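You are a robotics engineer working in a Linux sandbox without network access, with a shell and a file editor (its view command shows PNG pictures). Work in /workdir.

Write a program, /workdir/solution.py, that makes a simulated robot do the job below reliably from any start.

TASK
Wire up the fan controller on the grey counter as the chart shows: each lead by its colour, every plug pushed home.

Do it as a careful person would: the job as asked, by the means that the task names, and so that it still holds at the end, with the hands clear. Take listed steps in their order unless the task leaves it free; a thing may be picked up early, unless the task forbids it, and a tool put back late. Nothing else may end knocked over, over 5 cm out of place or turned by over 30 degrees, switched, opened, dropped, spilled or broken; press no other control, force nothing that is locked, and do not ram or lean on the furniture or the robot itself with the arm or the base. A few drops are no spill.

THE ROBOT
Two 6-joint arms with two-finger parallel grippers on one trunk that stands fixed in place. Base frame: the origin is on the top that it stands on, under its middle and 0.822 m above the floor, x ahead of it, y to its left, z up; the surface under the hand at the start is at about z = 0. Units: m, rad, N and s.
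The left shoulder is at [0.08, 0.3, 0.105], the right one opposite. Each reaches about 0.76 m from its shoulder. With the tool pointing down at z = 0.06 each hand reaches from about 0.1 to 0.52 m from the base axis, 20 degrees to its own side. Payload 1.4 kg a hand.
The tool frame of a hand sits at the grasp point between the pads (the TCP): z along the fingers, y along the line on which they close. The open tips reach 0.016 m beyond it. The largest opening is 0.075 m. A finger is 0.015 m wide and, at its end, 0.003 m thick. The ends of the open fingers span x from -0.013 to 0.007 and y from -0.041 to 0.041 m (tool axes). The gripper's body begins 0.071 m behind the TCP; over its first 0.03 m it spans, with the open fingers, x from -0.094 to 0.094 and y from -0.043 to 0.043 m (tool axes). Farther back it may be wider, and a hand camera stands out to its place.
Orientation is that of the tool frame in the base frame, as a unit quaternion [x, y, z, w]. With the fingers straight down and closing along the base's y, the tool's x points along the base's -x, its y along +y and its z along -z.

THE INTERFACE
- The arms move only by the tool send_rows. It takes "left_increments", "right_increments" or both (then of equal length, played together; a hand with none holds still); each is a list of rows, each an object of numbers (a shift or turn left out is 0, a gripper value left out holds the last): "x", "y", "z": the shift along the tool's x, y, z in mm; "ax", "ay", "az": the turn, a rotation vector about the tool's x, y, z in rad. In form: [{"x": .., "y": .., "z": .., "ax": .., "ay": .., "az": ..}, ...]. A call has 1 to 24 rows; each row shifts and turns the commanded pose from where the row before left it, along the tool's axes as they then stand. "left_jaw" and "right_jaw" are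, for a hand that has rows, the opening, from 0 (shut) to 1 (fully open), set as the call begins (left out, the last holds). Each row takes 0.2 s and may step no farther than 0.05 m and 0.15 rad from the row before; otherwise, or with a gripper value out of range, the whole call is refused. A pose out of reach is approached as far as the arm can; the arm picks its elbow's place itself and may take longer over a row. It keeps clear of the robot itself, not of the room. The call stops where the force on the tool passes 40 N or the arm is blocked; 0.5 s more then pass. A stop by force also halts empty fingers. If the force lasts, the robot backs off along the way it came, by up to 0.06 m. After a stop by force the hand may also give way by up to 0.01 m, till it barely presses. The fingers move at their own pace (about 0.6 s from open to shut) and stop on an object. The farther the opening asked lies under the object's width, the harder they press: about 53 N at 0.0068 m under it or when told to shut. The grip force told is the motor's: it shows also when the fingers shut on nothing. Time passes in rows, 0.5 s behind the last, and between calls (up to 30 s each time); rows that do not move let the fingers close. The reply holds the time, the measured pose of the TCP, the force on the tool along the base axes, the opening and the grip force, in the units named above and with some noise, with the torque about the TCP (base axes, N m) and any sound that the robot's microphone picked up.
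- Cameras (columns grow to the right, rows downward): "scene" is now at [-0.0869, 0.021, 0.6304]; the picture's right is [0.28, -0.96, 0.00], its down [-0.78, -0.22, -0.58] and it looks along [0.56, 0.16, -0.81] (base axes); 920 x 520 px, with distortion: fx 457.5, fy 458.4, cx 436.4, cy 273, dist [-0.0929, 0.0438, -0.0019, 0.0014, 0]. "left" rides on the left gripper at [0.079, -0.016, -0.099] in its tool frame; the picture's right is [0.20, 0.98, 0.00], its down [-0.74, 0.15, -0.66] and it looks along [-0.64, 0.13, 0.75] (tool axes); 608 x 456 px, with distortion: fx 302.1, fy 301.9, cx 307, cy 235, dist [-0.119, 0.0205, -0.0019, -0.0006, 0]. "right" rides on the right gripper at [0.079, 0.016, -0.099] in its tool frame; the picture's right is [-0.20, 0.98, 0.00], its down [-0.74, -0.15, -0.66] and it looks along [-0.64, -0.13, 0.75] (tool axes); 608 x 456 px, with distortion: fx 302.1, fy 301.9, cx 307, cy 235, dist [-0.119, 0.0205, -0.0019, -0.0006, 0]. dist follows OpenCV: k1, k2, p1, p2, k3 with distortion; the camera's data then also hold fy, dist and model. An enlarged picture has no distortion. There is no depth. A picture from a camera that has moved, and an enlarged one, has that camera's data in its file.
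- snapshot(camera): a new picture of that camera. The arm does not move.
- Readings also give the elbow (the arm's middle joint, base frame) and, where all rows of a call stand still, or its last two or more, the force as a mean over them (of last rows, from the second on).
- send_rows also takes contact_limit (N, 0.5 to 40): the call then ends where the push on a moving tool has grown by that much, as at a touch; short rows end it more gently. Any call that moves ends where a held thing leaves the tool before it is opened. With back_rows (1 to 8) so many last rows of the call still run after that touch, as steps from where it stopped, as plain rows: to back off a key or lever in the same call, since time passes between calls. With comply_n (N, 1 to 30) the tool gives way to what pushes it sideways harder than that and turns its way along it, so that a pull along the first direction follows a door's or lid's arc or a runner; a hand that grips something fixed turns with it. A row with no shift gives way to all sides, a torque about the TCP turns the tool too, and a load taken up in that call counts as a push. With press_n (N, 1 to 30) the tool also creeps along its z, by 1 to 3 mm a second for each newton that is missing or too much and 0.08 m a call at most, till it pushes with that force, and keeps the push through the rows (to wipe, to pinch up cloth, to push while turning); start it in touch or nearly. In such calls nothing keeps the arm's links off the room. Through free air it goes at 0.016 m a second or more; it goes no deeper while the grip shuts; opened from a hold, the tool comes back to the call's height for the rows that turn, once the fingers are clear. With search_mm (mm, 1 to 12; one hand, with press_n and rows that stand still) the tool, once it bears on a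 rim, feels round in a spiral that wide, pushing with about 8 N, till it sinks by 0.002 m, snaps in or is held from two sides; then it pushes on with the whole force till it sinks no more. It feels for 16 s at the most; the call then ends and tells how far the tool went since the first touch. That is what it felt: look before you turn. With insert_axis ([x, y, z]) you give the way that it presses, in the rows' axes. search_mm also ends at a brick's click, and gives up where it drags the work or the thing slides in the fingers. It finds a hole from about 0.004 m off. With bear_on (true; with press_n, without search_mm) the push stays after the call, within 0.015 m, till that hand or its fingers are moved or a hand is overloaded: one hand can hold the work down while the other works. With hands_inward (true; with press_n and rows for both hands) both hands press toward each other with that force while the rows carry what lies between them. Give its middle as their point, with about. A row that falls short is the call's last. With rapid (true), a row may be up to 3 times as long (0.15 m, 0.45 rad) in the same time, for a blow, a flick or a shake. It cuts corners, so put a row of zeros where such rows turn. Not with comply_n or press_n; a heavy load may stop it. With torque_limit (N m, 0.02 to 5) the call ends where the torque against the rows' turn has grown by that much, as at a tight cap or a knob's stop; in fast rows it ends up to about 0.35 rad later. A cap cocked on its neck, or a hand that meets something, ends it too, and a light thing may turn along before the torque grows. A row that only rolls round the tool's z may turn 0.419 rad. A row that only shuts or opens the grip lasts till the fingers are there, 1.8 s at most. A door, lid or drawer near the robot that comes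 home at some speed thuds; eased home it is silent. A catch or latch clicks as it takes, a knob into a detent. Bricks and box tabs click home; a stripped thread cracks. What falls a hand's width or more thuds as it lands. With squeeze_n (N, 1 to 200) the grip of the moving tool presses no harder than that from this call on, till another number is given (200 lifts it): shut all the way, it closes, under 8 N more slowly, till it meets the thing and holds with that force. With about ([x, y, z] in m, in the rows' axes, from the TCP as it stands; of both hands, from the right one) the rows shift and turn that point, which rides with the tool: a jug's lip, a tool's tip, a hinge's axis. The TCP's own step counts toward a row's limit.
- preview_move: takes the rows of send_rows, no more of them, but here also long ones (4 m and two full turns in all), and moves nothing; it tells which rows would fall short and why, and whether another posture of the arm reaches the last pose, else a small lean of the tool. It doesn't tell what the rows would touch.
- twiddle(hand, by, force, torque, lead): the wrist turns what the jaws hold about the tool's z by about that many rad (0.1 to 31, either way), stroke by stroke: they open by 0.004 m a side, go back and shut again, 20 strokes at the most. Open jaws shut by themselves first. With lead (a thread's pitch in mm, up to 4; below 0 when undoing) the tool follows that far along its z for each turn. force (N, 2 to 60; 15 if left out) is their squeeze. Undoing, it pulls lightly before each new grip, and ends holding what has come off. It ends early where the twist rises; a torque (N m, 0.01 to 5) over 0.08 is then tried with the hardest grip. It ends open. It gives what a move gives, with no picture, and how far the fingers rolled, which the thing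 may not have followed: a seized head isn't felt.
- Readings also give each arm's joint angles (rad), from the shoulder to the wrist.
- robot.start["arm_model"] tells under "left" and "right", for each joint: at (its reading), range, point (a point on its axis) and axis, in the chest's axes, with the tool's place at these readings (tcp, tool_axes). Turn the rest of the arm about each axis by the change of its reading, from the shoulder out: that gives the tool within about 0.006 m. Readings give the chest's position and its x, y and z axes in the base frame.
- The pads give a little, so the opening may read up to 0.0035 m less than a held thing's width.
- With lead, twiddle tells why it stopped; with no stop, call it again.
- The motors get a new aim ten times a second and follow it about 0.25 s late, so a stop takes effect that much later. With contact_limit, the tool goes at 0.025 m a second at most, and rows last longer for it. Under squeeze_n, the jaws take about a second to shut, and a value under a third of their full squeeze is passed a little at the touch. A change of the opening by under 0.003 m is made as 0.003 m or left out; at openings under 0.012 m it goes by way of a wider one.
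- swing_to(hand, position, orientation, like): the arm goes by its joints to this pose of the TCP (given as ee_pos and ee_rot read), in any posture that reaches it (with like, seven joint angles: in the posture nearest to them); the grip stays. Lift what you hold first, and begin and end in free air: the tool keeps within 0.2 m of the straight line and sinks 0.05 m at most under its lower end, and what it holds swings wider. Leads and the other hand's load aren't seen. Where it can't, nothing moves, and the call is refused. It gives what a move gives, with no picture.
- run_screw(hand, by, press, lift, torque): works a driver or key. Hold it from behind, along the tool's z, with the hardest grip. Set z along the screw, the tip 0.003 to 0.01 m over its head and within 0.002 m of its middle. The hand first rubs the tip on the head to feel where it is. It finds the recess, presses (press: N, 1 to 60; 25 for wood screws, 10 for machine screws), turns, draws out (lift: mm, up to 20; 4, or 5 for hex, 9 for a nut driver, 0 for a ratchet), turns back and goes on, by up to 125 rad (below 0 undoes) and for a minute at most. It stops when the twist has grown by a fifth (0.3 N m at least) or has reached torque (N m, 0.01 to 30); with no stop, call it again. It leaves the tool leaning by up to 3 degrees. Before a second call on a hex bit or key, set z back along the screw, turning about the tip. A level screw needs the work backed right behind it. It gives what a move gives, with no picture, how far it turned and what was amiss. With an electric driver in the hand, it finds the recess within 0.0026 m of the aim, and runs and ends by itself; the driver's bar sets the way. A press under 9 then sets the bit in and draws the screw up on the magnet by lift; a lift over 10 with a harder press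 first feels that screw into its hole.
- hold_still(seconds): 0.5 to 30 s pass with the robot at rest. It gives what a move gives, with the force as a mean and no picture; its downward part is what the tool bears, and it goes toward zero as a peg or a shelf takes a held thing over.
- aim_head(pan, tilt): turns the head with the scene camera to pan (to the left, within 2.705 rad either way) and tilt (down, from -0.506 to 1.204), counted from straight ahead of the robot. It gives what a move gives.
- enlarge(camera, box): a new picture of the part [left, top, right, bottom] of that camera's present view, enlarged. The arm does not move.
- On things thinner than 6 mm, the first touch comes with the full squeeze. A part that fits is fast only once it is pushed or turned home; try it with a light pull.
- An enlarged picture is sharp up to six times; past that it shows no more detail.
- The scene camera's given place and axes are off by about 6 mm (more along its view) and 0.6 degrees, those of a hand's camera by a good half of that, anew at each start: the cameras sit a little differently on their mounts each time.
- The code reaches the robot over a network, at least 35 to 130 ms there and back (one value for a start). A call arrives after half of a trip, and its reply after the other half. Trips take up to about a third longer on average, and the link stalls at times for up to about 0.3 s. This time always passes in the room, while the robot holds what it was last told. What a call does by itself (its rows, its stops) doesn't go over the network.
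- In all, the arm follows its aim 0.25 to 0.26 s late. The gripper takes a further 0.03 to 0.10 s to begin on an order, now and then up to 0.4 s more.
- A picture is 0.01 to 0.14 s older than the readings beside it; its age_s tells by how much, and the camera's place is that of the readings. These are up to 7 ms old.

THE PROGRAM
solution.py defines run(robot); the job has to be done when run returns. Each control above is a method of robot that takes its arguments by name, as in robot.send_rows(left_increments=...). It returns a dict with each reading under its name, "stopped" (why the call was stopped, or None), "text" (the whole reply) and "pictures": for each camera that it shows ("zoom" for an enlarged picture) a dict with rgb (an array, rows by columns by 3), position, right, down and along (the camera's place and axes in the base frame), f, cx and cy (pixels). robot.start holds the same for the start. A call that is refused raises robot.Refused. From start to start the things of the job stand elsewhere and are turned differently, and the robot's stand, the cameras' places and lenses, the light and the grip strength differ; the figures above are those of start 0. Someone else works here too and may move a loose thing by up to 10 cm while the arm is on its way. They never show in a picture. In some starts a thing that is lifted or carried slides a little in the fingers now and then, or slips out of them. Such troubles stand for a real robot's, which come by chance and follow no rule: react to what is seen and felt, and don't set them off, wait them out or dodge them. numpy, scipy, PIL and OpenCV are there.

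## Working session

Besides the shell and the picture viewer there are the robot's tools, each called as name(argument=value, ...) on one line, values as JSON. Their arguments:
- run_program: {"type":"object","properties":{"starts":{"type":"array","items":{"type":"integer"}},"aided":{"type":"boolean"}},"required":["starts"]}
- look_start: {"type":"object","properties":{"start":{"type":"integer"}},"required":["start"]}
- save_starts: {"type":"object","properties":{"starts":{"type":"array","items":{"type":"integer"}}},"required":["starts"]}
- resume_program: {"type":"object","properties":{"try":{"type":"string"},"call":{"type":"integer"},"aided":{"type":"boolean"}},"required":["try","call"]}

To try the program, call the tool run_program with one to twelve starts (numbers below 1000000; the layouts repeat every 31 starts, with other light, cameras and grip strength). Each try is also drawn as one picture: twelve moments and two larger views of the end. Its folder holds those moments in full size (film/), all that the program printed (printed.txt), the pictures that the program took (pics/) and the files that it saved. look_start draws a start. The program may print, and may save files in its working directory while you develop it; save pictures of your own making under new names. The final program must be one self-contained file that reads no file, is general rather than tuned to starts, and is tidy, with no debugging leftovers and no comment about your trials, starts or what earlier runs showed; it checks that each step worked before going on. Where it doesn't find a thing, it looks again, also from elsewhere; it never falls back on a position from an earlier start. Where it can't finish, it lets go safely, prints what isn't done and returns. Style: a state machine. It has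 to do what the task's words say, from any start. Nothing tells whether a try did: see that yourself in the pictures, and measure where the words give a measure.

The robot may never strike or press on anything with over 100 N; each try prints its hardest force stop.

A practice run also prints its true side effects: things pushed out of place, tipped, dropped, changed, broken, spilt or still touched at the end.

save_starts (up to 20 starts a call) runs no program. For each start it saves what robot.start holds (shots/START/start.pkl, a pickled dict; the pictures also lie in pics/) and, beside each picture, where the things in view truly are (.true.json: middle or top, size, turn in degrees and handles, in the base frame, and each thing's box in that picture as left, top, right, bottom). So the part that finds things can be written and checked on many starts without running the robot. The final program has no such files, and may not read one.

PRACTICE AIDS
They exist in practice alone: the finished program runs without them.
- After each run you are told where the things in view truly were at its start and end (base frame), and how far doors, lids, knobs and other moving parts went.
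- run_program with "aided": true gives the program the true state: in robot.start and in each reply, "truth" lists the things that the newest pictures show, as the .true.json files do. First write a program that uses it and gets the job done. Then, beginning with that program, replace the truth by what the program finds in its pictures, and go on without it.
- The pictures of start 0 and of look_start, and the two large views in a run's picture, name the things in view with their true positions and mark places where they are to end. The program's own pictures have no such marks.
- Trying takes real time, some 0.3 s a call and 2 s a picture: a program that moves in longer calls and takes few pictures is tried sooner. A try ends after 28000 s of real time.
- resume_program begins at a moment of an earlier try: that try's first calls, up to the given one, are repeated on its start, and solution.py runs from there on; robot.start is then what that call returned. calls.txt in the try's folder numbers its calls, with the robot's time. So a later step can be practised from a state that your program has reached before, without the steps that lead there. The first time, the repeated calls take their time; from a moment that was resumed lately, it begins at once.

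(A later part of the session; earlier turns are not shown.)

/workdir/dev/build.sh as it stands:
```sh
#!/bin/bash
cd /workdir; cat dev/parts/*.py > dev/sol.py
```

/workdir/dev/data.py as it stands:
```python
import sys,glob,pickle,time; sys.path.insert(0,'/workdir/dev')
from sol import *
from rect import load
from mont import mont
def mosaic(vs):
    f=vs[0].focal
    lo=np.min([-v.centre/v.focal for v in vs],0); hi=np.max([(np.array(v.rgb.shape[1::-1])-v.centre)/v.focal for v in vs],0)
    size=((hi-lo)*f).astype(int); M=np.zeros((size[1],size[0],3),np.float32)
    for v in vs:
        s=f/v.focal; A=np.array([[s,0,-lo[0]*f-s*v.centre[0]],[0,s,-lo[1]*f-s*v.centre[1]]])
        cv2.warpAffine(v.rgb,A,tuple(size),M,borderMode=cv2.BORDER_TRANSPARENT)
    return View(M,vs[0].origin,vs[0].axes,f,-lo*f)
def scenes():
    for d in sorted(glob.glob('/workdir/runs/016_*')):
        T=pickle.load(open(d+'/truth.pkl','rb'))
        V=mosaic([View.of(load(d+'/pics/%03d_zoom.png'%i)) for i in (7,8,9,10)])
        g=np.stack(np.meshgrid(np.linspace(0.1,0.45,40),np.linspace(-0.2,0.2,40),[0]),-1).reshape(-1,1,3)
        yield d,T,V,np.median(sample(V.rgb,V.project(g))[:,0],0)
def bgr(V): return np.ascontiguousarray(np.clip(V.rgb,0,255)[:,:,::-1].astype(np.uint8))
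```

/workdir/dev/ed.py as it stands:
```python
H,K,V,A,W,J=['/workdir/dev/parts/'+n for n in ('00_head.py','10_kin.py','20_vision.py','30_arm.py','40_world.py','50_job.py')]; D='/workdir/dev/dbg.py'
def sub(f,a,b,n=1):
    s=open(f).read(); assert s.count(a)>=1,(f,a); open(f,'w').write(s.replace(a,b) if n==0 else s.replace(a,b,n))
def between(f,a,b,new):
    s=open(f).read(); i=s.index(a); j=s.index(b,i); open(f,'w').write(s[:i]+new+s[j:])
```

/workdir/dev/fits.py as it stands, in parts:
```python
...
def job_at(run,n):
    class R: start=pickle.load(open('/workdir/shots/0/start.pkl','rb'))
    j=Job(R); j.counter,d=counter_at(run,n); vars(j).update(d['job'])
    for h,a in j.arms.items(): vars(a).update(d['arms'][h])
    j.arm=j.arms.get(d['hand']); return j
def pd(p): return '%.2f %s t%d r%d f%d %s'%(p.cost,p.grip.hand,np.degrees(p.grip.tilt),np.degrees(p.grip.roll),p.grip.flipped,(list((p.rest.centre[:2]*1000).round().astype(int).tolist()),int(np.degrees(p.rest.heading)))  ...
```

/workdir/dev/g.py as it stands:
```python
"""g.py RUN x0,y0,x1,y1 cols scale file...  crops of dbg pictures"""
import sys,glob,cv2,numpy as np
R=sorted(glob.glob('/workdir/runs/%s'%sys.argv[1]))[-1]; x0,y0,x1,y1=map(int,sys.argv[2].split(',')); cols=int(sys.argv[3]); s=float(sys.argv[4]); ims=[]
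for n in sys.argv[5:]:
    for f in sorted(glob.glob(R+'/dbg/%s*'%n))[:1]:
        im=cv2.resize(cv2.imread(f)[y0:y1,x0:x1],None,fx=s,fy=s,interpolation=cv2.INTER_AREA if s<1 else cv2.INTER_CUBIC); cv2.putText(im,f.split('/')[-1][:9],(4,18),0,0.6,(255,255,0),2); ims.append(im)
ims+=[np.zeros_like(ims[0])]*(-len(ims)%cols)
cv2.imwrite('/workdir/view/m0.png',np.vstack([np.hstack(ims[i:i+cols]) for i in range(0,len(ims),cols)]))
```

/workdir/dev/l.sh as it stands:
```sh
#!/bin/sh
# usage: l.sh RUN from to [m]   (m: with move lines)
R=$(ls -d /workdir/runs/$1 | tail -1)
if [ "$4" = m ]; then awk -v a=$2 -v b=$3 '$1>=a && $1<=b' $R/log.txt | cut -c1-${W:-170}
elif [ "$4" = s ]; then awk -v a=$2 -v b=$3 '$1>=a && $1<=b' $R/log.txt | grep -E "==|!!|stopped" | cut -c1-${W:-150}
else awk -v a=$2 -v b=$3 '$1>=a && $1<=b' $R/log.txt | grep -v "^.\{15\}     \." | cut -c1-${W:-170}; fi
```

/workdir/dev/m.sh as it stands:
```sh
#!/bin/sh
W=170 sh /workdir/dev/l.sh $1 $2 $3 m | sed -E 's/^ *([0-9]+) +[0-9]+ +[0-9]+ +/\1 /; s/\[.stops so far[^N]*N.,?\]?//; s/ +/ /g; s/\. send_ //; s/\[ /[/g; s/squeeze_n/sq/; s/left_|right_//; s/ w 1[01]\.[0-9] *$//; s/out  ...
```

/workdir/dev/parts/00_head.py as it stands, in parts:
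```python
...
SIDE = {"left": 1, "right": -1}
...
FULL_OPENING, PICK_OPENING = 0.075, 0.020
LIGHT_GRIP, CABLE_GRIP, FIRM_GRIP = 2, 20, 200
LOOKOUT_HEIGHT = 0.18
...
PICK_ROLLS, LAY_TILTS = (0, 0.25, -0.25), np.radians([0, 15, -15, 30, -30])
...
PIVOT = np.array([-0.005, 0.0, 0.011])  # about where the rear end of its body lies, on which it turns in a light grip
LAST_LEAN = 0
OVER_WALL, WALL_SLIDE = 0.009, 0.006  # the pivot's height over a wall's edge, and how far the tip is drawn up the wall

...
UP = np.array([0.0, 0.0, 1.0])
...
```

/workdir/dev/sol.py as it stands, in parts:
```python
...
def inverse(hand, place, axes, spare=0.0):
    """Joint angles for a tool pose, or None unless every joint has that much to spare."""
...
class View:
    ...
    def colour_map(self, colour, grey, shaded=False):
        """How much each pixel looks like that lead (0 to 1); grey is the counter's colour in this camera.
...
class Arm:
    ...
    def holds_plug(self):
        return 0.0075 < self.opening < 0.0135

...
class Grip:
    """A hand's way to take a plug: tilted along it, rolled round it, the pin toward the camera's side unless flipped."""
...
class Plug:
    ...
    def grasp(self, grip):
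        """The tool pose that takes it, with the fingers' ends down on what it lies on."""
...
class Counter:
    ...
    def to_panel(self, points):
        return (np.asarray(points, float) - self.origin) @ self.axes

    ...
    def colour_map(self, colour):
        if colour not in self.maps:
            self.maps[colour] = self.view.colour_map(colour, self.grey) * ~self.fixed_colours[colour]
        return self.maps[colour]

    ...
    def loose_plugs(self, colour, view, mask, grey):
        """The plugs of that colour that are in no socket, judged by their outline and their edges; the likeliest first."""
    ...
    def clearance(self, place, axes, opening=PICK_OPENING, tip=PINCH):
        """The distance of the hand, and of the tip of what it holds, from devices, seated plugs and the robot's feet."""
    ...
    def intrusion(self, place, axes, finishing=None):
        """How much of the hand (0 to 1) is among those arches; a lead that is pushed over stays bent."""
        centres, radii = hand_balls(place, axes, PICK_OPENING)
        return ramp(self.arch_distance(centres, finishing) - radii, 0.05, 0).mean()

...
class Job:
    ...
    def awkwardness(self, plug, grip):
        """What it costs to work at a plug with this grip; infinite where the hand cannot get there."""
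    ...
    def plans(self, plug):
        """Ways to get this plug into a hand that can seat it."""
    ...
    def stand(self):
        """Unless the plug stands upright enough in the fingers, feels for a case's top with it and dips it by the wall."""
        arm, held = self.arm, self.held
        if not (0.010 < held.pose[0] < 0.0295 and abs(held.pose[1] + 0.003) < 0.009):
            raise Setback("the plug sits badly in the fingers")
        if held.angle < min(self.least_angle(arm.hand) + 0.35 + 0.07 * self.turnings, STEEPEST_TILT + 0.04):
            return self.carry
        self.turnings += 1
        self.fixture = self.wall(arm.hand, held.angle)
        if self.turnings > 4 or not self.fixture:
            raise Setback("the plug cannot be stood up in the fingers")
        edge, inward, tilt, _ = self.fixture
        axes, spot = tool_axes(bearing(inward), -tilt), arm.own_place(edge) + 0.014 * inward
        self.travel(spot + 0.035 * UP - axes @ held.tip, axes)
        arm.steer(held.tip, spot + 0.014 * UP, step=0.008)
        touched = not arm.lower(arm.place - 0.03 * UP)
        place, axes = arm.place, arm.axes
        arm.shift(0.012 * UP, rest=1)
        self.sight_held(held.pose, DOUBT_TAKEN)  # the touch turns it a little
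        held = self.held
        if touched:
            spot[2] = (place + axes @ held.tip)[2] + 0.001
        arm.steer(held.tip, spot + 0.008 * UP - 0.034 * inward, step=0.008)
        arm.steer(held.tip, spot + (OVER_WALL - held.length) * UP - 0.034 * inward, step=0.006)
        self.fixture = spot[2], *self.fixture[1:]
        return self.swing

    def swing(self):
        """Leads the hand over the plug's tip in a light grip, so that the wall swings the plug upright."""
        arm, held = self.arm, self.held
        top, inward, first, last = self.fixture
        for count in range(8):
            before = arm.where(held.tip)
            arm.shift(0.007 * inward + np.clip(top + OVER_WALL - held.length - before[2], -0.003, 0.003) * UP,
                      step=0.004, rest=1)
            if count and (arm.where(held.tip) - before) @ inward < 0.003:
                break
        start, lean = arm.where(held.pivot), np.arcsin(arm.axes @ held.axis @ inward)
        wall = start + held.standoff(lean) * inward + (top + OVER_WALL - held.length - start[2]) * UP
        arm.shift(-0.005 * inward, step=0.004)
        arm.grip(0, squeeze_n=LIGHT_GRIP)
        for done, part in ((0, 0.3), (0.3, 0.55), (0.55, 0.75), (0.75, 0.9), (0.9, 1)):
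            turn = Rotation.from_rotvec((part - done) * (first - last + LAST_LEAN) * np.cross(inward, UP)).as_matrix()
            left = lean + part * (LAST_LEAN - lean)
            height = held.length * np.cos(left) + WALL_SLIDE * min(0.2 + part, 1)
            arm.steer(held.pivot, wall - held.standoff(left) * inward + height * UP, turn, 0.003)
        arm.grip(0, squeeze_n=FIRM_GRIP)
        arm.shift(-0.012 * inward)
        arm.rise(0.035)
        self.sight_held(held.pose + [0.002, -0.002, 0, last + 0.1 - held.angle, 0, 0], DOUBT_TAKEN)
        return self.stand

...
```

```bash
cd /workdir; python - <<'E'
import sys; sys.path.insert(0,'dev')
from ed import *
sub(H,'''LAST_LEAN = 0
OVER_WALL, WALL_SLIDE = 0.009, 0.006 ''','''GREATEST_SWING, PART_SWING, LAST_LEAN = np.radians([48, 35, 15])  # a longer swing is made in parts, or the soft arm overshoots
OVER_WALL, WALL_SLIDE = 0.009, 0.003 ''')
sub(H,'LIGHT_GRIP, CABLE_GRIP, FIRM_GRIP = 2,','LIGHT_GRIP, CABLE_GRIP, FIRM_GRIP = 6,')
sub(J,'''        for done, part in ((0, 0.3), (0.3, 0.55), (0.55, 0.75), (0.75, 0.9), (0.9, 1)):
            turn = Rotation.from_rotvec((part - done) * (first - last + LAST_LEAN) * np.cross(inward, UP)).as_matrix()
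            left = lean + part * (LAST_LEAN - lean)
''','''        goal = last if held.angle - last < GREATEST_SWING else held.angle - PART_SWING
        tilt = min(goal - LAST_LEAN, first)
        for done, part in ((0, 0.3), (0.3, 0.55), (0.55, 0.75), (0.75, 0.9), (0.9, 1)):
            turn = Rotation.from_rotvec((part - done) * (first - tilt) * np.cross(inward, UP)).as_matrix()
            left = lean + part * (goal - tilt - lean)
''')
sub(J,'''height * UP, turn, 0.003)
''','''height * UP, turn, 0.003)
            if not arm.holds_plug():
                break
''')
sub(J,"last + 0.1 - held.angle","goal + 0.1 - held.angle")
sub(J,"0.35 + 0.07 * self.turnings","0.35 + 0.05 * self.turnings")
sub(J,"if self.turnings > 4 or","if self.turnings > 5 or")
E
sh dev/build.sh; cat > /tmp/q20.py <<'E'
import sys; sys.path.insert(0,'/workdir/dev')
from fits import *
j=job_at(sys.argv[1],int(sys.argv[2])); c=j.counter
ps=c.loose_plugs(j.colour,c.view,c.colour_map(j.colour),c.grey)
print(j.socket,{(h[0],int(round(np.degrees(a)))):round(float(v),2) for (h,a),v in j.seating.items()})
for p in ps:
    print('plug %.2f'%p.score,(p.centre*1000).round(),'panel',(c.to_panel(p.centre)*1000).round(),int(np.degrees(p.heading)))
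    for h,f in product(SIDE,(False,True)):
        r=[]
        for t in LAY_TILTS:
            g=Grip(h,t,0,f); pl,ax=p.grasp(g)
            if inverse(h,pl,ax,0.07) is not None: r.append('t%d a%.2f room %d intr %.2f'%(round(np.degrees(t)),j.awkwardness(p,g),c.clearance(pl,ax)*1000,c.intrusion(pl,ax)))
        if r: print('   ',h,f,' | '.join(r))
    print('   ',[pd(q) for q in sorted(j.plans(p),key=lambda q:q.cost)[:4]])
E
python /tmp/q20.py 053_start4 973; python /tmp/q20.py 053_start18 1076;  python /tmp/q20.py 053_start1 158; python /tmp/q20.py 053_start1 979
```

```text
hub PIT {('l', 35): 0.2, ('l', 46): 0.26, ('l', 57): 0.32, ('l', 66): 0.36, ('l', 76): 0.41, ('l', 88): 0.48}
plug 0.73 [486. 373.   6.] panel [146. 149.   6.] -38
    left True t0 a2.00 room -3 intr 0.53 | t-15 a2.12 room -5 intr 0.56 | t-30 a1.64 room 0 intr 0.63
    ['2.15 left t0 r0 f1 ([300, 432], -36)', '2.77 left t-29 r0 f1 ([400, 425], -59)']
plug 0.69 [409. 427.   5.] panel [ 69. 202.   5.] -14
    left True t0 a0.34 room 13 intr 0.34 | t15 ainf room -13 intr 0.44 | t-15 a0.17 room 40 intr 0.17 | t-30 a0.04 room 55 intr 0.04
    ['1.09 left t-29 r0 f1 ([325, 400], -59)']
hub PIT {('l', 35): 0.2, ('l', 46): 0.26, ('l', 57): 0.32, ('l', 66): 0.36, ('l', 76): 0.41, ('l', 88): 0.48}
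plug 0.88 [254. 264.  31.] panel [-33. 126.  31.] -169
    left False t0 ainf room -9 intr 0.19 | t15 ainf room -9 intr 0.27 | t-15 ainf room -9 intr 0.10 | t30 ainf room -9 intr 0.32 | t-30 ainf room -20 intr 0.03
    ['2.33 left t0 r0 f1 ([280, 341], -13)', '2.65 left t5 r14 f0 ', '2.66 left t-3 r14 f0 ', '2.66 left t16 r14 f0 ']
plug 0.73 [398. 307.   0.] panel [112. 168.   0.] 20
    left True t0 a2.46 room -7 intr 0.74 | t15 ainf room -13 intr 0.75 | t-15 a2.28 room -5 intr 0.70 | t-30 ainf room -13 intr 0.65
    ['2.15 left t-14 r-14 f1 ([275, 375], 119)', '2.17 left t-14 r0 f1 ([268, 397], 126)']
battery POWER {('r', 35): 0.2, ('r', 46): 0.26, ('r', 57): 0.32, ('r', 66): 0.36, ('r', 76): 0.41, ('r', 88): 0.48}
plug 0.81 [471.  28.   5.] panel [ 141. -108.    5.] -100
    left False t0 ainf room -15 intr 0.00 | t15 ainf room -16 intr 0.00 | t30 ainf room -21 intr 0.00
    left True t-15 a1.35 room -2 intr 0.00 | t-30 ainf room -9 intr 0.00
    right False t-30 a1.63 room -6 intr 0.00
    ['2.10 left t0 r14 f1 ([250, -75], -120)', '2.58 right t-29 r0 f0 ([375, -75], -120)', '2.69 left t-14 r0 f0 ([392, -65], 100)']
hub PIT {('l', 35): 0.2, ('l', 46): 0.26, ('l', 57): 0.32, ('l', 66): 0.36, ('l', 76): 0.41, ('l', 88): 0.48}
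plug 0.75 [376. 284.   6.] panel [ 48. 149.   6.] -137
    left False t0 a0.31 room 13 intr 0.31 | t15 a0.29 room 14 intr 0.29 | t-15 a1.56 room 6 intr 0.32 | t-30 a3.00 room -6 intr 0.33
    ['0.71 left t13 r0 f0 ', '0.78 left t2 r0 f0 ', '1.08 left t23 r14 f0 ', '1.12 left t13 r14 f0 ']
plug 0.65 [503. 291.  27.] panel [175. 155.  27.] 23
    left True t0 ainf room -17 intr 0.48 | t-15 a2.32 room -7 intr 0.57 | t-30 a2.41 room -7 intr 0.65
    ['2.98 left t-14 r0 f1 ([267, 320], 90)', '3.33 left t-14 r0 f1 ([375, 400], 90)']
```

```bash
cd /workdir; python dev/g.py 053_start1 450,0,1400,600 3 0.64 0020_sc 0064_sc 0158_sc 0908_sc 0979_sc 1015_sc; cp view/m0.png view/m1.png; python dev/g.py 053_start18 450,0,1400,600 3 0.64 0894_sc 0924_sc 1004_sc 1076_sc 1087_sc 1174_sc; python -c "
import cv2,numpy as np
cv2.imwrite('view/m0.png',np.vstack([cv2.imread('view/m1.png'),cv2.imread('view/m0.png')]))"
```

```text
(no output)
```

View /workdir/view/m0.png

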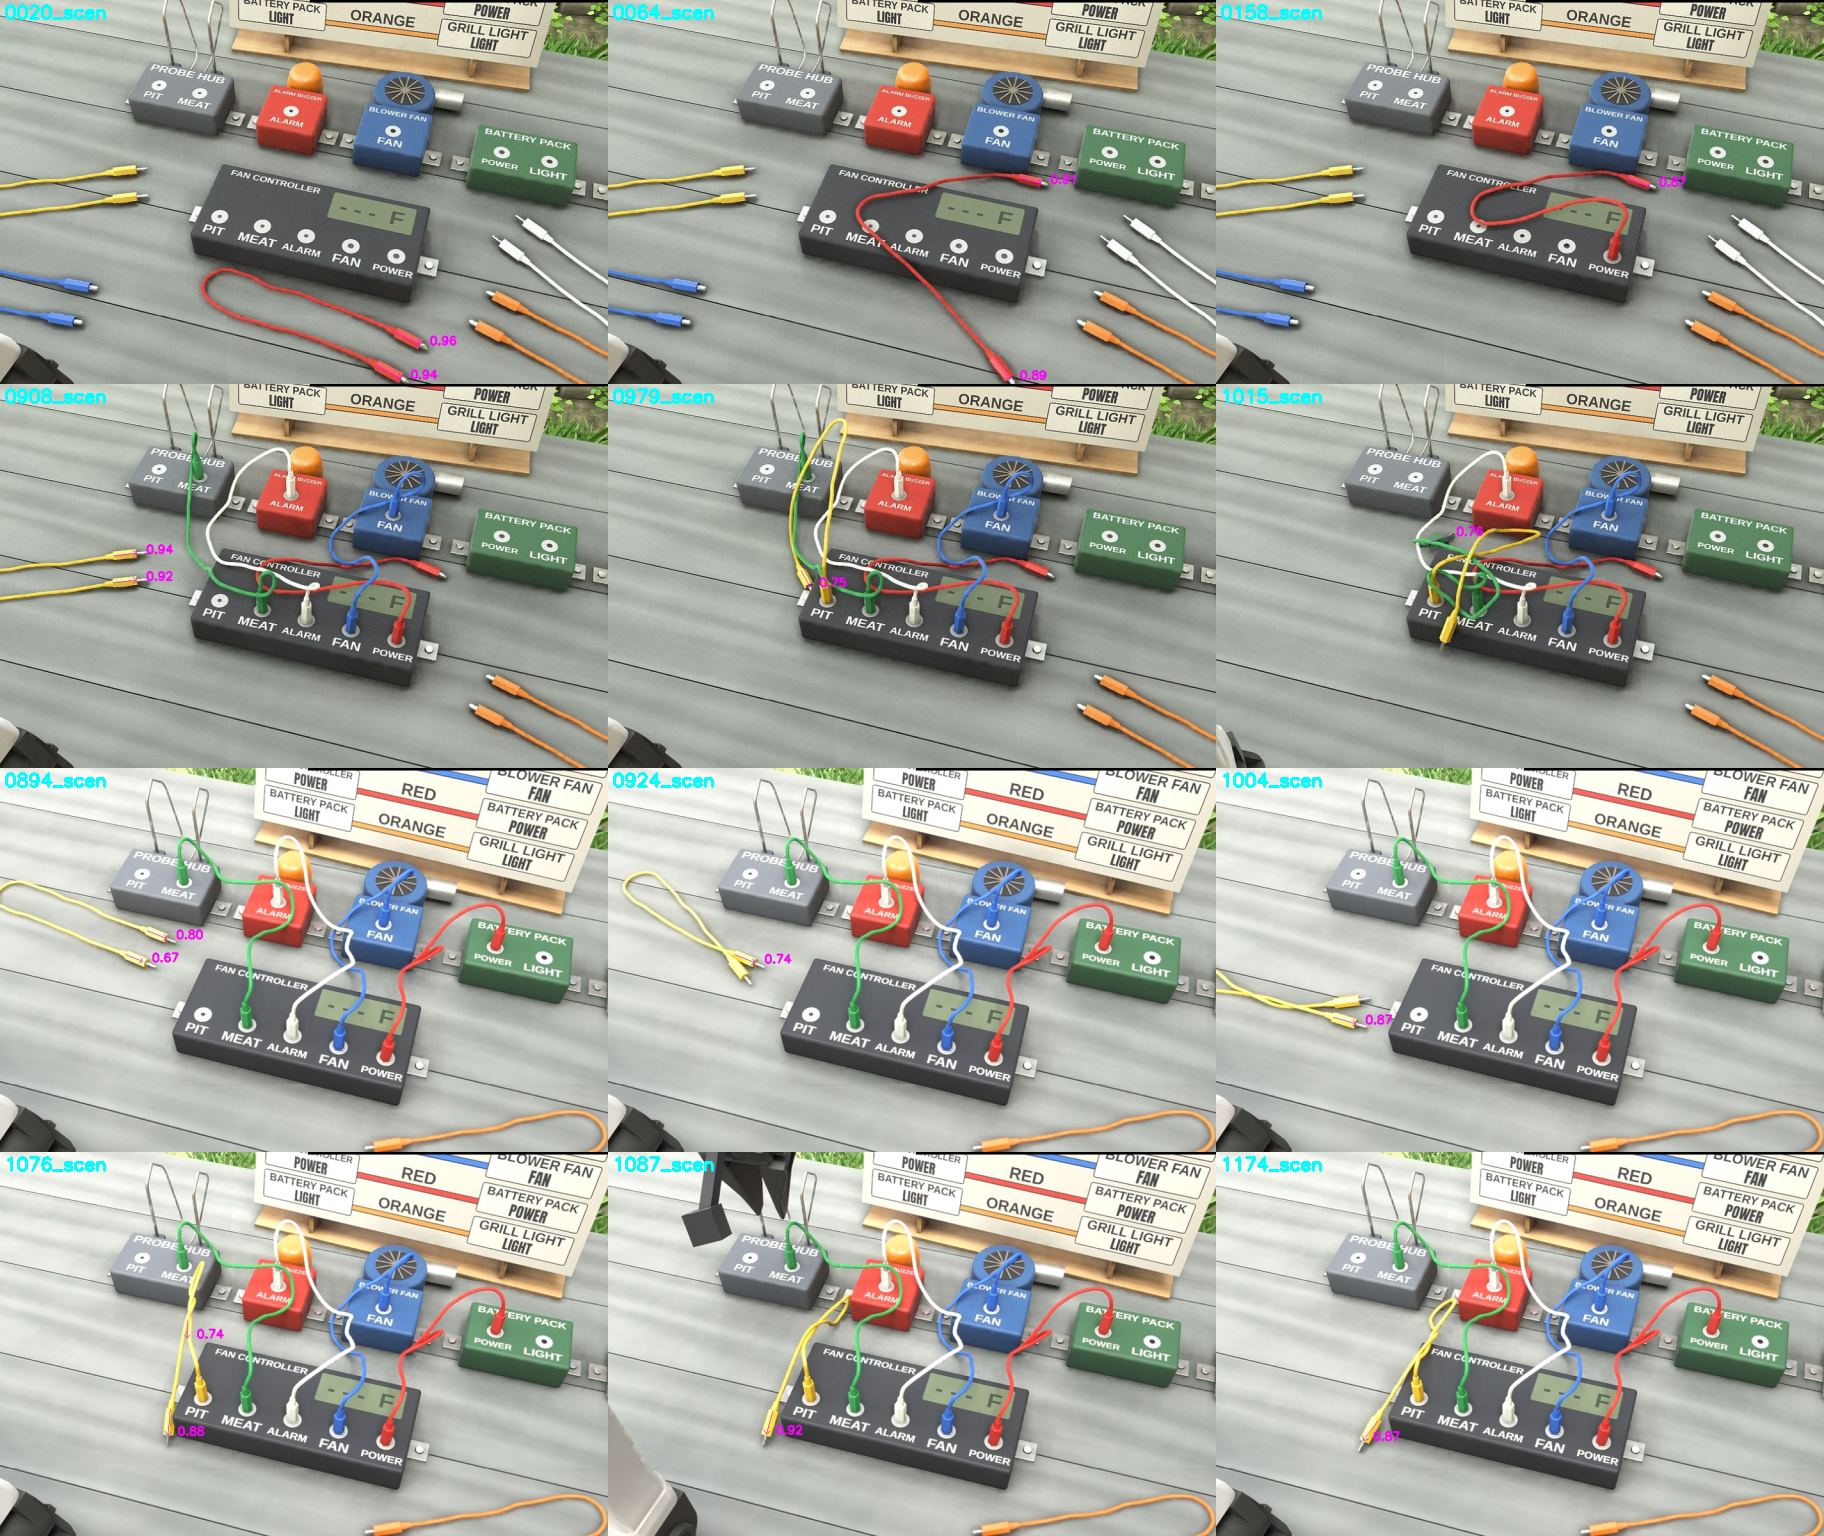

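```bash
cd /workdir; grep -n "def find_cable" -A28 dev/parts/20_vision.py; python - <<'E'
import glob,cv2,numpy as np
ims=[]
for r,a,b in (('1',202,212),('1',241,250),('4',993,1003),('4',1046,1056),('4',1132,1142),('4',1151,1160),('18',1076,1085)):
    for f in sorted(glob.glob('runs/053_start%s/dbg/*find.jpg'%r)):
        n=int(f.split('/')[-1][:4])
        if a<=n<=b:
            im=cv2.resize(cv2.imread(f),(400,300),interpolation=cv2.INTER_AREA); cv2.putText(im,'%s:%d'%(r,n),(3,15),0,.5,(255,255,0),1); ims.append(im)
ims+=[np.zeros_like(ims[0])]*(-len(ims)%4)
cv2.imwrite('view/m0.png',np.vstack([np.hstack(ims[i:i+4]) for i in range(0,len(ims),4)]))
E
sh dev/m.sh 053_start1 158 200 | cut -c1-150
```

```text
210:def find_cable(view, mask, middle, reach):
211-    """Straight pieces of cable round a point, taken to lie on the counter, as (centre, axis); the clearest first."""
212-    steps = np.arange(-reach, reach, 0.0015)
213-    points = lattice(middle[0] + steps, middle[1] + steps, [CABLE_RADIUS])
214-    points = points[sample(mask, view.project(points)) > 0.6]
215-    if not len(points):
216-        return []
217-    axes = direction(np.radians(np.arange(0, 180, 12)))
218-    lines = points[:, None, None] + np.linspace(-0.011, 0.011, 7)[:, None] * axes[:, None]
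219-    core, left, right = (sample(mask, view.project(lines + aside * np.cross(UP, axes)[:, None])).mean(axis=2)
220-                         for aside in (0, 0.0045, -0.0045))
221-    scores, pieces = core - (left + right) / 2, []
222-    for index in np.argsort(-scores.max(axis=1)):
223-        if scores[index].max() > 0.65 and all(norm(points[index] - centre) > 0.012 for centre, _ in pieces):
224-            pieces.append((points[index], axes[scores[index].argmax()]))
225-    return pieces
226-
227-
228-def fit_hand_camera(views):
229-    """Where a hand camera truly sits (tool frame), from the edges of the open fingers; also the fit's score."""
230-    edges = sum(view.edge_map() for view in views) / len(views)
231-    lines = np.concatenate([FINGER_EDGES, FINGER_EDGES * [1, -1, 1]])
232-
233-    def score(shifts, edges):
234-        ends = views[0].project(lines - shifts[:, None, None, :])
235-        return edge_support(edges, ends[:, :, 0], ends[:, :, 1], 12).mean(axis=1)
236-
237-    grid = lattice(*[np.linspace(-0.012, 0.012, 21)] * 3)
238-    fits = [climb(lambda shifts: score(shifts, edges), shift, [0.0007] * 3, 6, 80)
158 plugs red [(0.87, [472, 28, 6], -100, 0)]
158 == pick red battery POWER left at [472. 28. 6.] cost 2.11 tilt 0 roll 14 flip 1 (array([250., -75., 6.]), -120)
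159 l 24 {'jaw': 0.267} p [269.5 282.3 158.2] F [0.2 -0.2 0.9] w 20.0 
160 l 17 {'jaw': 0.267} p [464.2 21.3 79.7] F [1.1 -0.4 0.2] w 20.0 
161 seen (0.9, [479, 12, 14], -100, 0) rise 1 moved [5.3 -3.3 4.6]
162 l 6 {'jaw': 0.267} p [474.9 16.6 57.1] F [-2.8 -2.2 11.5] w 19.9 
163 seen (0.73, [479, 14, 12], -99, 0) rise -1 moved [0.3 2. -2.5]
163 seen (0.75, [480, 13, 10], -100, 0) rise 0 moved [0.7 0.9 -4.1]
164 l 4 {'jaw': 0.267} p [473.8 18.2 49.1] F [-9.9 -1. 28.6] w 19.7 
165 l 1 p [473.5 18.5 46.4] F [-9.9 -0.4 28.7] w 19.6 
166 l 1 p [473.6 18.7 45.6] F [-12.5 -2.2 32.4] w 19.6 
167 l 1 p [473.9 18.6 44.7] F [-14.2 -0.1 35.2] w 19.4 
168 seen (0.61, [475, 24, 11], -97, 0) rise -8 moved [-4.3 10.9 0.4]
168 seen (0.71, [477, 17, 0], -99, 0) rise -1 moved [-2.3 4. -10.2]
169 l 1 p [475.2 17.3 51.3] F [-12.7 -1.3 27.7] w 19.4 
170 l 5 {'jaw': 0.267} p [474.6 17.6 55.7] F [-6.6 -1.4 12.3] w 19.9 ['stopped in row 5 (left hand): the force on the to
170 !! Setback the hand cannot get to the lead
170 == recover red battery POWER left
171 l 4 {'sq': 200, 'jaw': 0.267} p [474.6 17.7 55.9] F [-4.8 -0.3 12.5] w 19.9 
172 l 5 p [475.8 15.5 86.8] F [-2.3 2.2 -0.4] w 20.0 
172 == survey red battery POWER left
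173 l 24 p [491. -4.9 167.9] F [-0.3 0.5 0.7] w 20.0 ['left hand : row 3 (row 3: joint 4 at its
177 plugs red [(0.88, [471, 28, 6], -100, 0)]
178 l 24 p [193.6 683.1 280.9] F [-0.7 -1.1 -1.1] w 20.0 
179 l 3 p [98.4 687.5 283.6] F [0.2 0.9 0.8] w 20.0 
179 == pick red battery POWER right at [471. 28. 6.] cost 2.73 tilt -29 roll 0 flip 0 (array([375., -75., 6.]), -120)
180 r 24 {'jaw': 0.267} p [491.9 -89.5 109.7] F [-2.7 -0.6 -0.8] w 20.0 
181 r 6 {'jaw': 0.267} p [452.1 6.4 61.6] F [1.4 0.6 0.5] w 20.0 
182 seen (0.91, [474, 25, 10], -103, 0) rise -1 moved [5.8 -0.3 3.9]
183 r 6 {'jaw': 0.267} p [480.2 31.9 58.9] F [-2.8 -3.1 16.1] w 19.8 
184 seen (1.09, [471, 24, 9], -103, 0) rise -1 moved [-3.1 -1.2 -1.1]
185 r 5 {'jaw': 0.267} p [477.7 30.9 47.3] F [-6.1 -7.6 32.9] w 19.7 
186 r 1 p [477.4 30.8 46.9] F [-7.9 -8.4 35.9] w 19.7 
187 r 1 p [479.4 31.8 58.5] F [-4.5 -4. 12.7] w 19.9 ['stopped in row 1 (right hand): the force on the tool passed its l
188 seen (1.1, [471, 24, 8], -103, 0) rise -1 moved [-0.2 0.7 -0.8]
189 r 1 p [478.9 31.6 62.8] F [-2.2 -2.3 0.1] w 20.0 
190 r 5 {'jaw': 0.267} p [473.1 28.8 50. ] F [-5.8 -5.2 26.2] w 19.7 
191 r 1 p [473. 28.3 48.6] F [-6.1 -6.2 28.4] w 19.7 
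192 r 1 p [472.6 28.4 47.7] F [-7.2 -7.9 34.2] w 19.6 
193 seen (0.75, [464, 15, 7], -101, 0) rise -8 moved [-7. -9.8 -1. ]
193 seen (1.09, [468, 21, -2], -103, 0) rise 0 moved [-3.4 -3.2 -9.6]
194 r 1 p [474.3 29.9 56.2] F [-6.4 -6. 23.7] w 19.8 
195 r 5 {'jaw': 0.267} p [475. 29.5 58.7] F [-4.4 -5.3 13.2] w 19.8 ['stopped in row 5 (right hand): the force on the to
195 !! Setback the hand cannot get to the lead
195 == recover red battery POWER right
196 r 4 {'sq': 200, 'jaw': 0.267} p [475. 29.5 58.8] F [-4.8 -4.2 12.9] w 19.9 
197 r 5 p [471.3 26. 83.5] F [-0.4 -0.7 -0.9] w 20.0 
197 == survey red battery POWER right
198 r 24 p [201.6 -506.3 208. ] F [0.6 -0.5 0.8] w 20.0 
```

View /workdir/view/m0.png

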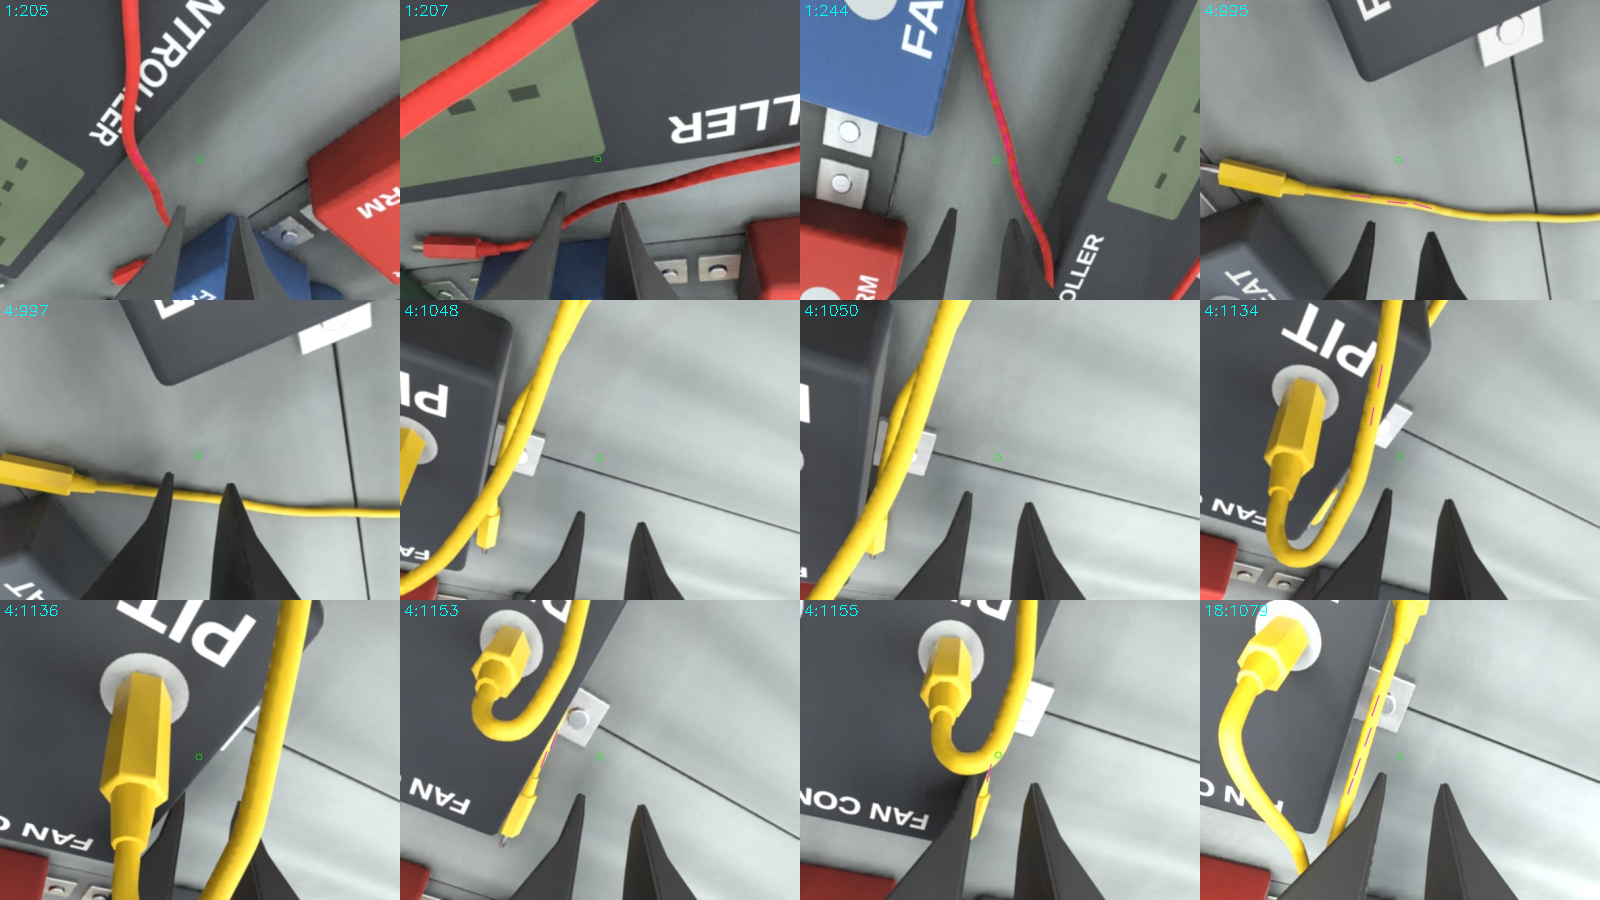

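```bash
cd /workdir; W=150 sh dev/m.sh 053_start10 1072 1101 | grep -v "^[0-9]* held" | cut -c1-150; python - <<'E'
import glob,cv2,numpy as np
R='runs/053_start10/'
fs=sorted(glob.glob(R+'dbg/*scene.jpg')); print([f.split('/')[-1][:4] for f in fs])
E
```

```text
1072 l 6 p [319.3 283.1 109.9] F [0.2 0.2 -0.1]
1073 ring 0.82 moved [3.7 -1. -3.2] to_hole [10.3 -5.2 -26.1] plug [2.4 -1.8]
1074 == aim green controller MEAT left
1075 l 9 p [327.8 279.3 91.2] F [0.3 0. 0.5]
1076 ring 0.71 moved [-0.9 0.7 2.4] to_hole [-1. 0.2 -5.5] plug [-0.2 -0.6]
1077 l 7 p [327.1 279.4 90. ] F [-0.3 0.4 1.3]
1078 ring 0.71 moved [0.1 0.2 0. ] to_hole [-0.6 0.4 -4.5] plug [-0.6 -0.6]
1078 == enter green controller MEAT left
1079 l 3 p [327. 280.1 85.7] F [-2.1 0. 6.5]
1080 ring 0.62 moved [-0.3 0.7 -0. ] to_hole [-0.6 0.3 -0.1] plug [-0.3 -0.8]
1080 sunk [-0.5 0.3] F 5.2 travel 5.5 
1081 l 7 p [325.1 279.7 82.8] F [1.5 0. 3.4]
1082 l 3 p [325.7 280.8 80.7] F [2. -0.5 2.9]
1083 l 2 p [325.5 280.3 78.7] F [-2. -0.3 4.7]
1084 l 3 p [325.5 280. 77.5] F [-1.8 -0.5 9.8]
1085 ring 0.43 moved [-0.6 -0.3 -0.1] to_hole [0.5 -0. 8.1] plug [-0.1 -0.9]
1085 sunk [8.4 0.1] F 8.5 travel 13.5 
1085 == push green controller MEAT left
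1086 l 5 p [325.2 280.5 76.3] F [-2.3 -0.4 11.4]
1087 l 3 p [324.4 280.2 75.8] F [-0.2 0.2 14.3]
1088 l 4 p [323.6 280.8 73.1] F [-1.3 0.5 13.3]
1089 ring 0.41 moved [-1.1 0.9 -2.6] to_hole [1. -0.1 9.9] plug [-0.4 -1. ]
1089 sunk [10.6 0. ] F 12.0 travel 19.5 
1090 l 2 p [323.9 280.3 71.8] F [-2. 0.1 14.7]
1091 l 3 p [323.2 280.9 70.1] F [-0.5 -0.7 16.1] w 10.0 ['heard: snap']
1092 l 3 p [322.3 281.4 67.9] F [-2. -0.7 20.2]
1092 == release green controller MEAT left
1093 l 14 p [326.1 279.5 73.2] F [-3. 0.4 3.4]
1094 l 4 {'jaw': 0.267} p [326.4 280.1 72.8] F [-0.9 0. 0.5] w 20.0 
1095 l 8 {'contact_limit': 5} p [291.9 282.8 142.5] F [0. -0.1 -0.9] w 20.0 
1096 == survey green controller MEAT left
1097 l 17 p [105.9 686.1 242.7] F [0. -1.8 -2.1] w 20.0 
1101 plugs green [(0.79, [457, 298, 7], 94, 27)]
1101 == pick green hub MEAT left at [457. 298. 7.] cost 0.48 tilt -13 roll 0 flip 0 
['0020', '0055', '0104', '0182', '0286', '0353', '0399', '0472', '0507', '0555', '0565', '0581', '0597', '0613', '0651', '0683', '0715', '0749', '0754', '0759', '0764', '0770', '0839', '0844', '0849', '0855', '0862', '0906', '0941', '0986', '1031', '1101', '1174', '1240', '1346', '1379', '1413', '1446', '1483', '1516', '1548', '1553', '1560', '1565', '1596', '1627', '1659', '1691', '1696', '1702', '1707', '1712', '1718', '1752', '1784', '1818', '1902', '1936', '1965', '1996']
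```

```bash
cd /workdir; for r in 051_start0 051_start3 053_start2 053_start4 053_start7 053_start18; do echo $r; sh dev/sum.sh $r | grep -v ora | cut -c1-110 | grep -v "hub.PIT.*\(TUG\|!\)" | grep -v search; done; ls -d runs/051*
```

```text
051_start0

20 red con.POW R (238,50) c0.48 t2 19/-2/89 22/-8/30 c OK
96 red bat.POW L (285,30) c1.28 t14 F ->(225,25)@-120
128 red bat.POW R (227,22) c0.48 t2 21/1/86 21/-2/35 c OK
201 blu con.FAN L (231,345) c0.32 t32 20/-3/56 23/-6/17 c OK
271 blu blo.FAN L (226,320) c0.41 t13 21/-2/61 21/-4/26 c OK
345 whi con.ALA R (409,-106) c0.97 t29 ->(300,-25)@105
376 whi con.ALA L (300,-29) c0.51 t2
381 whi con.ALA R (300,-29) c0.85 t29 ->(275,0)@105
411 whi con.ALA L (278,-2) c0.48 t2 21/-2/88 !plug has left fingers
461 whi con.ALA L (460,-90) c1.40 t-29 F ->(175,-25)@-165
492 whi con.ALA L (179,-24) c0.38 t23 19/-5/68 22/-5/20 c OK
567 whi buz.ALA L (469,197) c1.20 t-16
570 whi buz.ALA L (469,197) c1.95 t-29 F ->(325,375)@90 !fingers do not get down round pl
603 whi buz.ALA L (468,198) c1.30 t-5
606 whi buz.ALA L (468,198) c2.69 t-29 F ->(325,375)@90 !fingers do not get down round pl
634 whi buz.ALA L (462,197) c0.59 t-5
637 whi buz.ALA L (462,197) c2.71 t-29 F ->(325,350)@90
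668 whi buz.ALA L (330,344) c0.48 t2 20/-1/93 21/-5/26 c 18/-6/60 21/-7/25 c 18/-9/57 22/-9/20 c OK
809 gre con.MEA L (253,-48) c0.48 t2 20/-1/88 22/-5/16 c OK
891 gre hub.MEA L (237,77) c0.49 t13 20/-3/79 24/-8/28 c OK
969 yel con.PIT L (370,373) c0.32 t32 20/-6/59 23/-7/20 c OK
1041 yel hub.PIT L (455,395) c1.05 t-29 F ->(275,475)@105
1071 yel hub.PIT L (276,480) c0.32 t32 22/-6/55 26/-8/20 c w OK
051_start3

20 red con.POW R (257,2) c0.41 t13 18/-3/78 22/-8/23 c OK
99 red bat.POW R (219,-22) c0.48 t2 19/-2/89 21/-4/33 c OK
174 blu con.FAN L (261,297) c0.32 t32 21/-5/56 24/-7/16 c OK
245 blu blo.FAN L (243,308) c0.48 t13 20/-3/66 22/-5/29 c OK
328 whi con.ALA L (492,326) c0.92 t32 r-14
330 whi con.ALA L (508,335) c1.08 t32 !hand cannot get to plug
341 whi con.ALA L (410,-52) c1.17 t2 r-14 23/-3/94 25/-4/26 c OK
419 whi buz.ALA L (492,326) c0.92 t32 r-14 !plug is not where it was
434 whi buz.ALA L (359,272) c2.07 t13 !fingers do not get down round pl
466 whi buz.ALA L (520,276) c1.74 t-29 F ->(325,375)@105
469 whi buz.ALA L (528,258) c2.31 t-29 r14 ->(425,300)@-135 !hand cannot get to plug
485 whi buz.ALA L (487,324) c0.72 t32
487 whi buz.ALA L (487,324) c1.36 t23 r-14 !plug is not where it was
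503 whi buz.ALA L (492,324) c1.78 t0 r-14 F ->(450,300)@105 !plug is not where it was
523 whi buz.ALA R (505,-198) c1.46 t-14 ->(250,-75)@180
525 whi buz.ALA R (493,-227) c1.10 t14 ->(300,-25)@119 !plug is not where it was
545 whi buz.ALA R (510,-208) c1.60 t-29 ->(250,-50)@165
547 whi buz.ALA R (510,-208) c1.10 t29 ->(300,-25)@119 !hand cannot get to plug
563 whi buz.ALA L (493,324) c1.96 t13 r-14
565 whi buz.ALA L (513,324) c2.98 t32 r14 !hand cannot get to plug
582 whi buz.ALA L (514,276) c1.91 t-29 F ->(325,400)@90
585 whi buz.ALA L (514,276) c1.68 t-14 F ->(425,300)@-105 !plug is not where it was
603 whi buz.ALA R (552,-198) c1.87 t-29 r-14 F ->(300,-25)@119
605 whi buz.ALA R (579,-185) c1.89 t-14 r14 ->(250,-75)@-165 !plug is not where it was
622 whi buz.ALA R (507,-198) c1.69 t-14 ->(250,-75)@180 !plug is not where it was
637 whi buz.ALA L (360,272) c2.57 t2 !plug is not where it was
646 gre con.MEA L (168,-20) c0.48 t2 20/-2/88 21/-5/26 c OK
719 gre hub.MEA L (218,30) c0.57 t2 22/-0/72 22/-0/36 c OK
801 yel con.PIT L (393,378) c0.41 t13 19/-2/76 25/-9/18 c w OK
885 yel hub.PIT L (388,284) c1.92 t-29 F ->(400,325)@-90
888 yel hub.PIT L (388,284) c1.84 t-29 F ->(400,325)@-90
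936 yel hub.PIT L (426,329) c1.16 t-29 F ->(250,225)@-105
1029 yel hub.PIT L (205,151) c0.66 t2 21/-2/88 25/-8/33 c w OK
1305 whi buz.ALA R (448,-66) c1.46 t14 ->(225,-100)@-149
1337 whi buz.ALA L (231,-110) c0.97 t-14 F ->(175,-50)@-149
1372 whi buz.ALA L (175,-75) c0.94 t0 F ->(175,-25)@-135
1403 whi buz.ALA L (176,-31) c0.79 t23 21/-4/66 24/-5/18 c OK
053_start2

20 red con.POW L (225,84) c0.41 t13 21/-3/77 25/-7/33 c OK
89 red bat.POW L (156,51) c0.37 t32 20/-6/58 22/-6/33 c OK
173 blu con.FAN L (201,363) c0.32 t32 20/-6/57 23/-7/19 c OK
242 blu blo.FAN L (260,334) c0.41 t13 19/-5/77 24/-7/28 c OK
314 whi con.ALA R (403,-74) c0.99 t-29 F ->(300,0)@105
344 whi con.ALA L (308,-17) c0.49 t2 21/-2/89 22/-4/31 c OK
426 whi buz.ALA R (339,-58) c1.01 t-29 ->(175,-25)@-135
471 whi buz.ALA L (185,-24) c0.37 t32 20/-3/50 21/-4/18 c OK
557 gre con.MEA L (230,2) c0.48 t2 20/-1/89 20/-6/34 c OK
631 gre hub.MEA L (315,-3) c1.08 t0 F ->(175,25)@-149
666 gre hub.MEA L (171,-1) c0.32 t32 21/-5/58 24/-6/20 c OK
743 yel con.PIT L (394,351) c0.32 t32 21/-6/57 24/-7/20 c OK
813 yel hub.PIT L (474,354) c0.44 t32
847 yel hub.PIT L (347,330) c0.51 t32 20/-4/58 24/-8/20 c OK
053_start4

20 red con.POW L (225,110) c0.36 t23 19/-3/70 !plug has left fingers
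70 red con.POW L (356,66) c0.41 t-13 19/-1/68 20/-6/31 c OK
139 red bat.POW L (253,75) c0.80 t2 17/2/78 17/-4/35 c w OK
232 blu con.FAN L (206,376) c0.32 t32 19/-4/56 24/-8/11 c OK
305 blu blo.FAN L (182,364) c0.83 t23 17/-7/61 23/-10/23 c OK
392 whi con.ALA R (410,-25) c0.97 t-29 F ->(275,25)@119
431 whi con.ALA L (401,-1) c0.55 t2
437 whi con.ALA R (401,-1) c0.96 t-29 F ->(300,50)@90
469 whi con.ALA L (303,50) c0.45 t13
472 whi con.ALA L (303,50) c0.52 t2 24/-2/88 25/-3/31 c w OK
555 whi buz.ALA L (252,113) c0.52 t-24
558 whi buz.ALA L (252,113) c0.89 t29 F ->(225,50)@-135
593 whi buz.ALA L (238,41) c0.53 t2 [stop606] !fingers do not get down round pl
620 whi buz.ALA L (236,48) c1.10 t14 F ->(250,-25)@-135
652 whi buz.ALA L (254,-29) c0.41 t23 20/-4/68 23/-5/18 c w OK
738 gre con.MEA L (165,118) c0.36 t23 21/-5/64 24/-9/30 c OK
812 gre hub.MEA L (187,196) c0.36 t23 18/-5/66 20/-5/40 c w OK
903 yel con.PIT L (379,461) c0.48 t2 17/-2/88 22/-7/20 c OK
1216 yel hub.PIT L (401,506) c1.16 t0 F ->(300,500)@-30
1716 yel hub.PIT L (313,502) c1.20 t0 F ->(250,450)@-45
1746 yel hub.PIT L (261,452) c0.96 t23 r-14
1748 yel hub.PIT L (261,452) c1.21 t0 F ->(225,450)@-59
053_start7

20 red con.POW L (236,44) c0.39 t32 22/-4/56 !plug has left fingers
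68 red con.POW L (322,-36) c0.48 t2 21/-1/89 24/-6/26 c OK
137 red bat.POW L (240,17) c0.85 t-14 ->(225,50)@165
142 red bat.POW R (240,17) c0.41 t-13 18/4/80 17/-0/33 c OK
223 blu con.FAN L (298,388) c0.32 t32 21/-4/55 24/-6/18 c OK
291 blu blo.FAN L (252,332) c0.41 t13 22/-1/63 21/-0/30 c OK
369 whi con.ALA L (396,-58) c1.09 t-14 ->(300,-25)@119
402 whi con.ALA L (302,-24) c0.50 t2 19/-1/90 19/-5/35 !plug has left fingers
476 whi con.ALA L (353,289) c0.41 t13 23/-6/72 25/-5/31 c w w OK
577 whi buz.ALA R (338,-57) c1.04 t-29 ->(175,-25)@-135
610 whi buz.ALA R (170,-29) c1.06 t0 ->(100,100)@165
644 whi buz.ALA L (91,99) c0.53 t32 21/-6/57 23/-6/16 c OK
723 gre con.MEA L (237,-39) c0.48 t2 20/1/90 19/-6/32 c OK
794 gre hub.MEA L (309,-32) c0.99 t0 F ->(200,0)@-135
829 gre hub.MEA L (198,-3) c0.41 t23 22/-5/63 24/-6/25 c OK
904 yel con.PIT L (424,360) c0.32 t32 21/-4/55 25/-6/19 c OK
1001 yel hub.PIT L (437,324) c1.23 t-29 F ->(275,250)@-105
1034 yel hub.PIT L (284,256) c0.36 t32 19/-5/63 23/-7/19 c w OK
053_start18

20 red con.POW L (176,157) c0.73 t13 !arm was stopped on its way
28 red con.POW L (176,157) c0.73 t13 22/-3/77 !plug has left fingers
78 red con.POW L (172,70) c0.41 t13 20/-3/82 24/-7/29 c w OK
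162 red bat.POW R (269,-27) c0.32 t32 19/-6/60 !plug has left fingers
209 red bat.POW R (402,14) c1.00 t-29 ->(325,-75)@-120
243 red bat.POW R (321,-68) c0.48 t2 20/-1/88 22/-4/25 c OK
318 blu con.FAN L (261,345) c0.32 t32 20/-5/58 25/-9/18 c OK
387 blu blo.FAN L (218,330) c0.36 t23 !fingers do not get down round pl
419 blu blo.FAN L (218,330) c0.81 t13 21/-3/78 22/-2/21 c OK
495 whi con.ALA R (362,-83) c1.10 t14 ->(150,75)@135
527 whi con.ALA L (405,-54) c0.44 t32 23/-3/51 26/-5/22 c OK
601 whi buz.ALA R (194,132) c0.85 t29 F ->(150,150)@180
632 whi buz.ALA L (152,154) c0.71 t2 21/0/71 18/3/29 c OK
706 gre con.MEA L (167,-89) c0.48 t2 20/-1/89 22/-5/33 c OK
780 gre hub.MEA L (173,10) c0.61 t2 18/1/71 18/-4/35 19/-6/33 c w OK
894 yel con.PIT L (406,347) c1.12 t-14 ->(350,350)@-120
924 yel con.PIT L (361,353) c0.75 t23 !plug is not where it was
933 yel con.PIT L (360,352) c1.22 t13 !plug is not where it was
942 yel con.PIT L (360,352) c1.77 t2 !fingers do not get down round pl
972 yel con.PIT L (365,354) c1.50 t-14 F ->(275,325)@-90
1004 yel con.PIT L (278,328) c0.32 t32
1006 yel con.PIT L (307,332) c0.32 t32 19/-8/58 23/-8/19 c OK
1087 yel hub.PIT L (244,266) c1.12 t13 r14
1108 yel hub.PIT L (260,280) c1.92 t2 r14
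1131 yel hub.PIT L (244,268) c2.34 t13 r14
1202 yel hub.PIT L (289,377) c0.57 t2
1205 yel hub.PIT L (289,377) c0.49 t2 21/3/80 16/2/30 c OK
runs/051_start0
runs/051_start3
runs/051_start5
```

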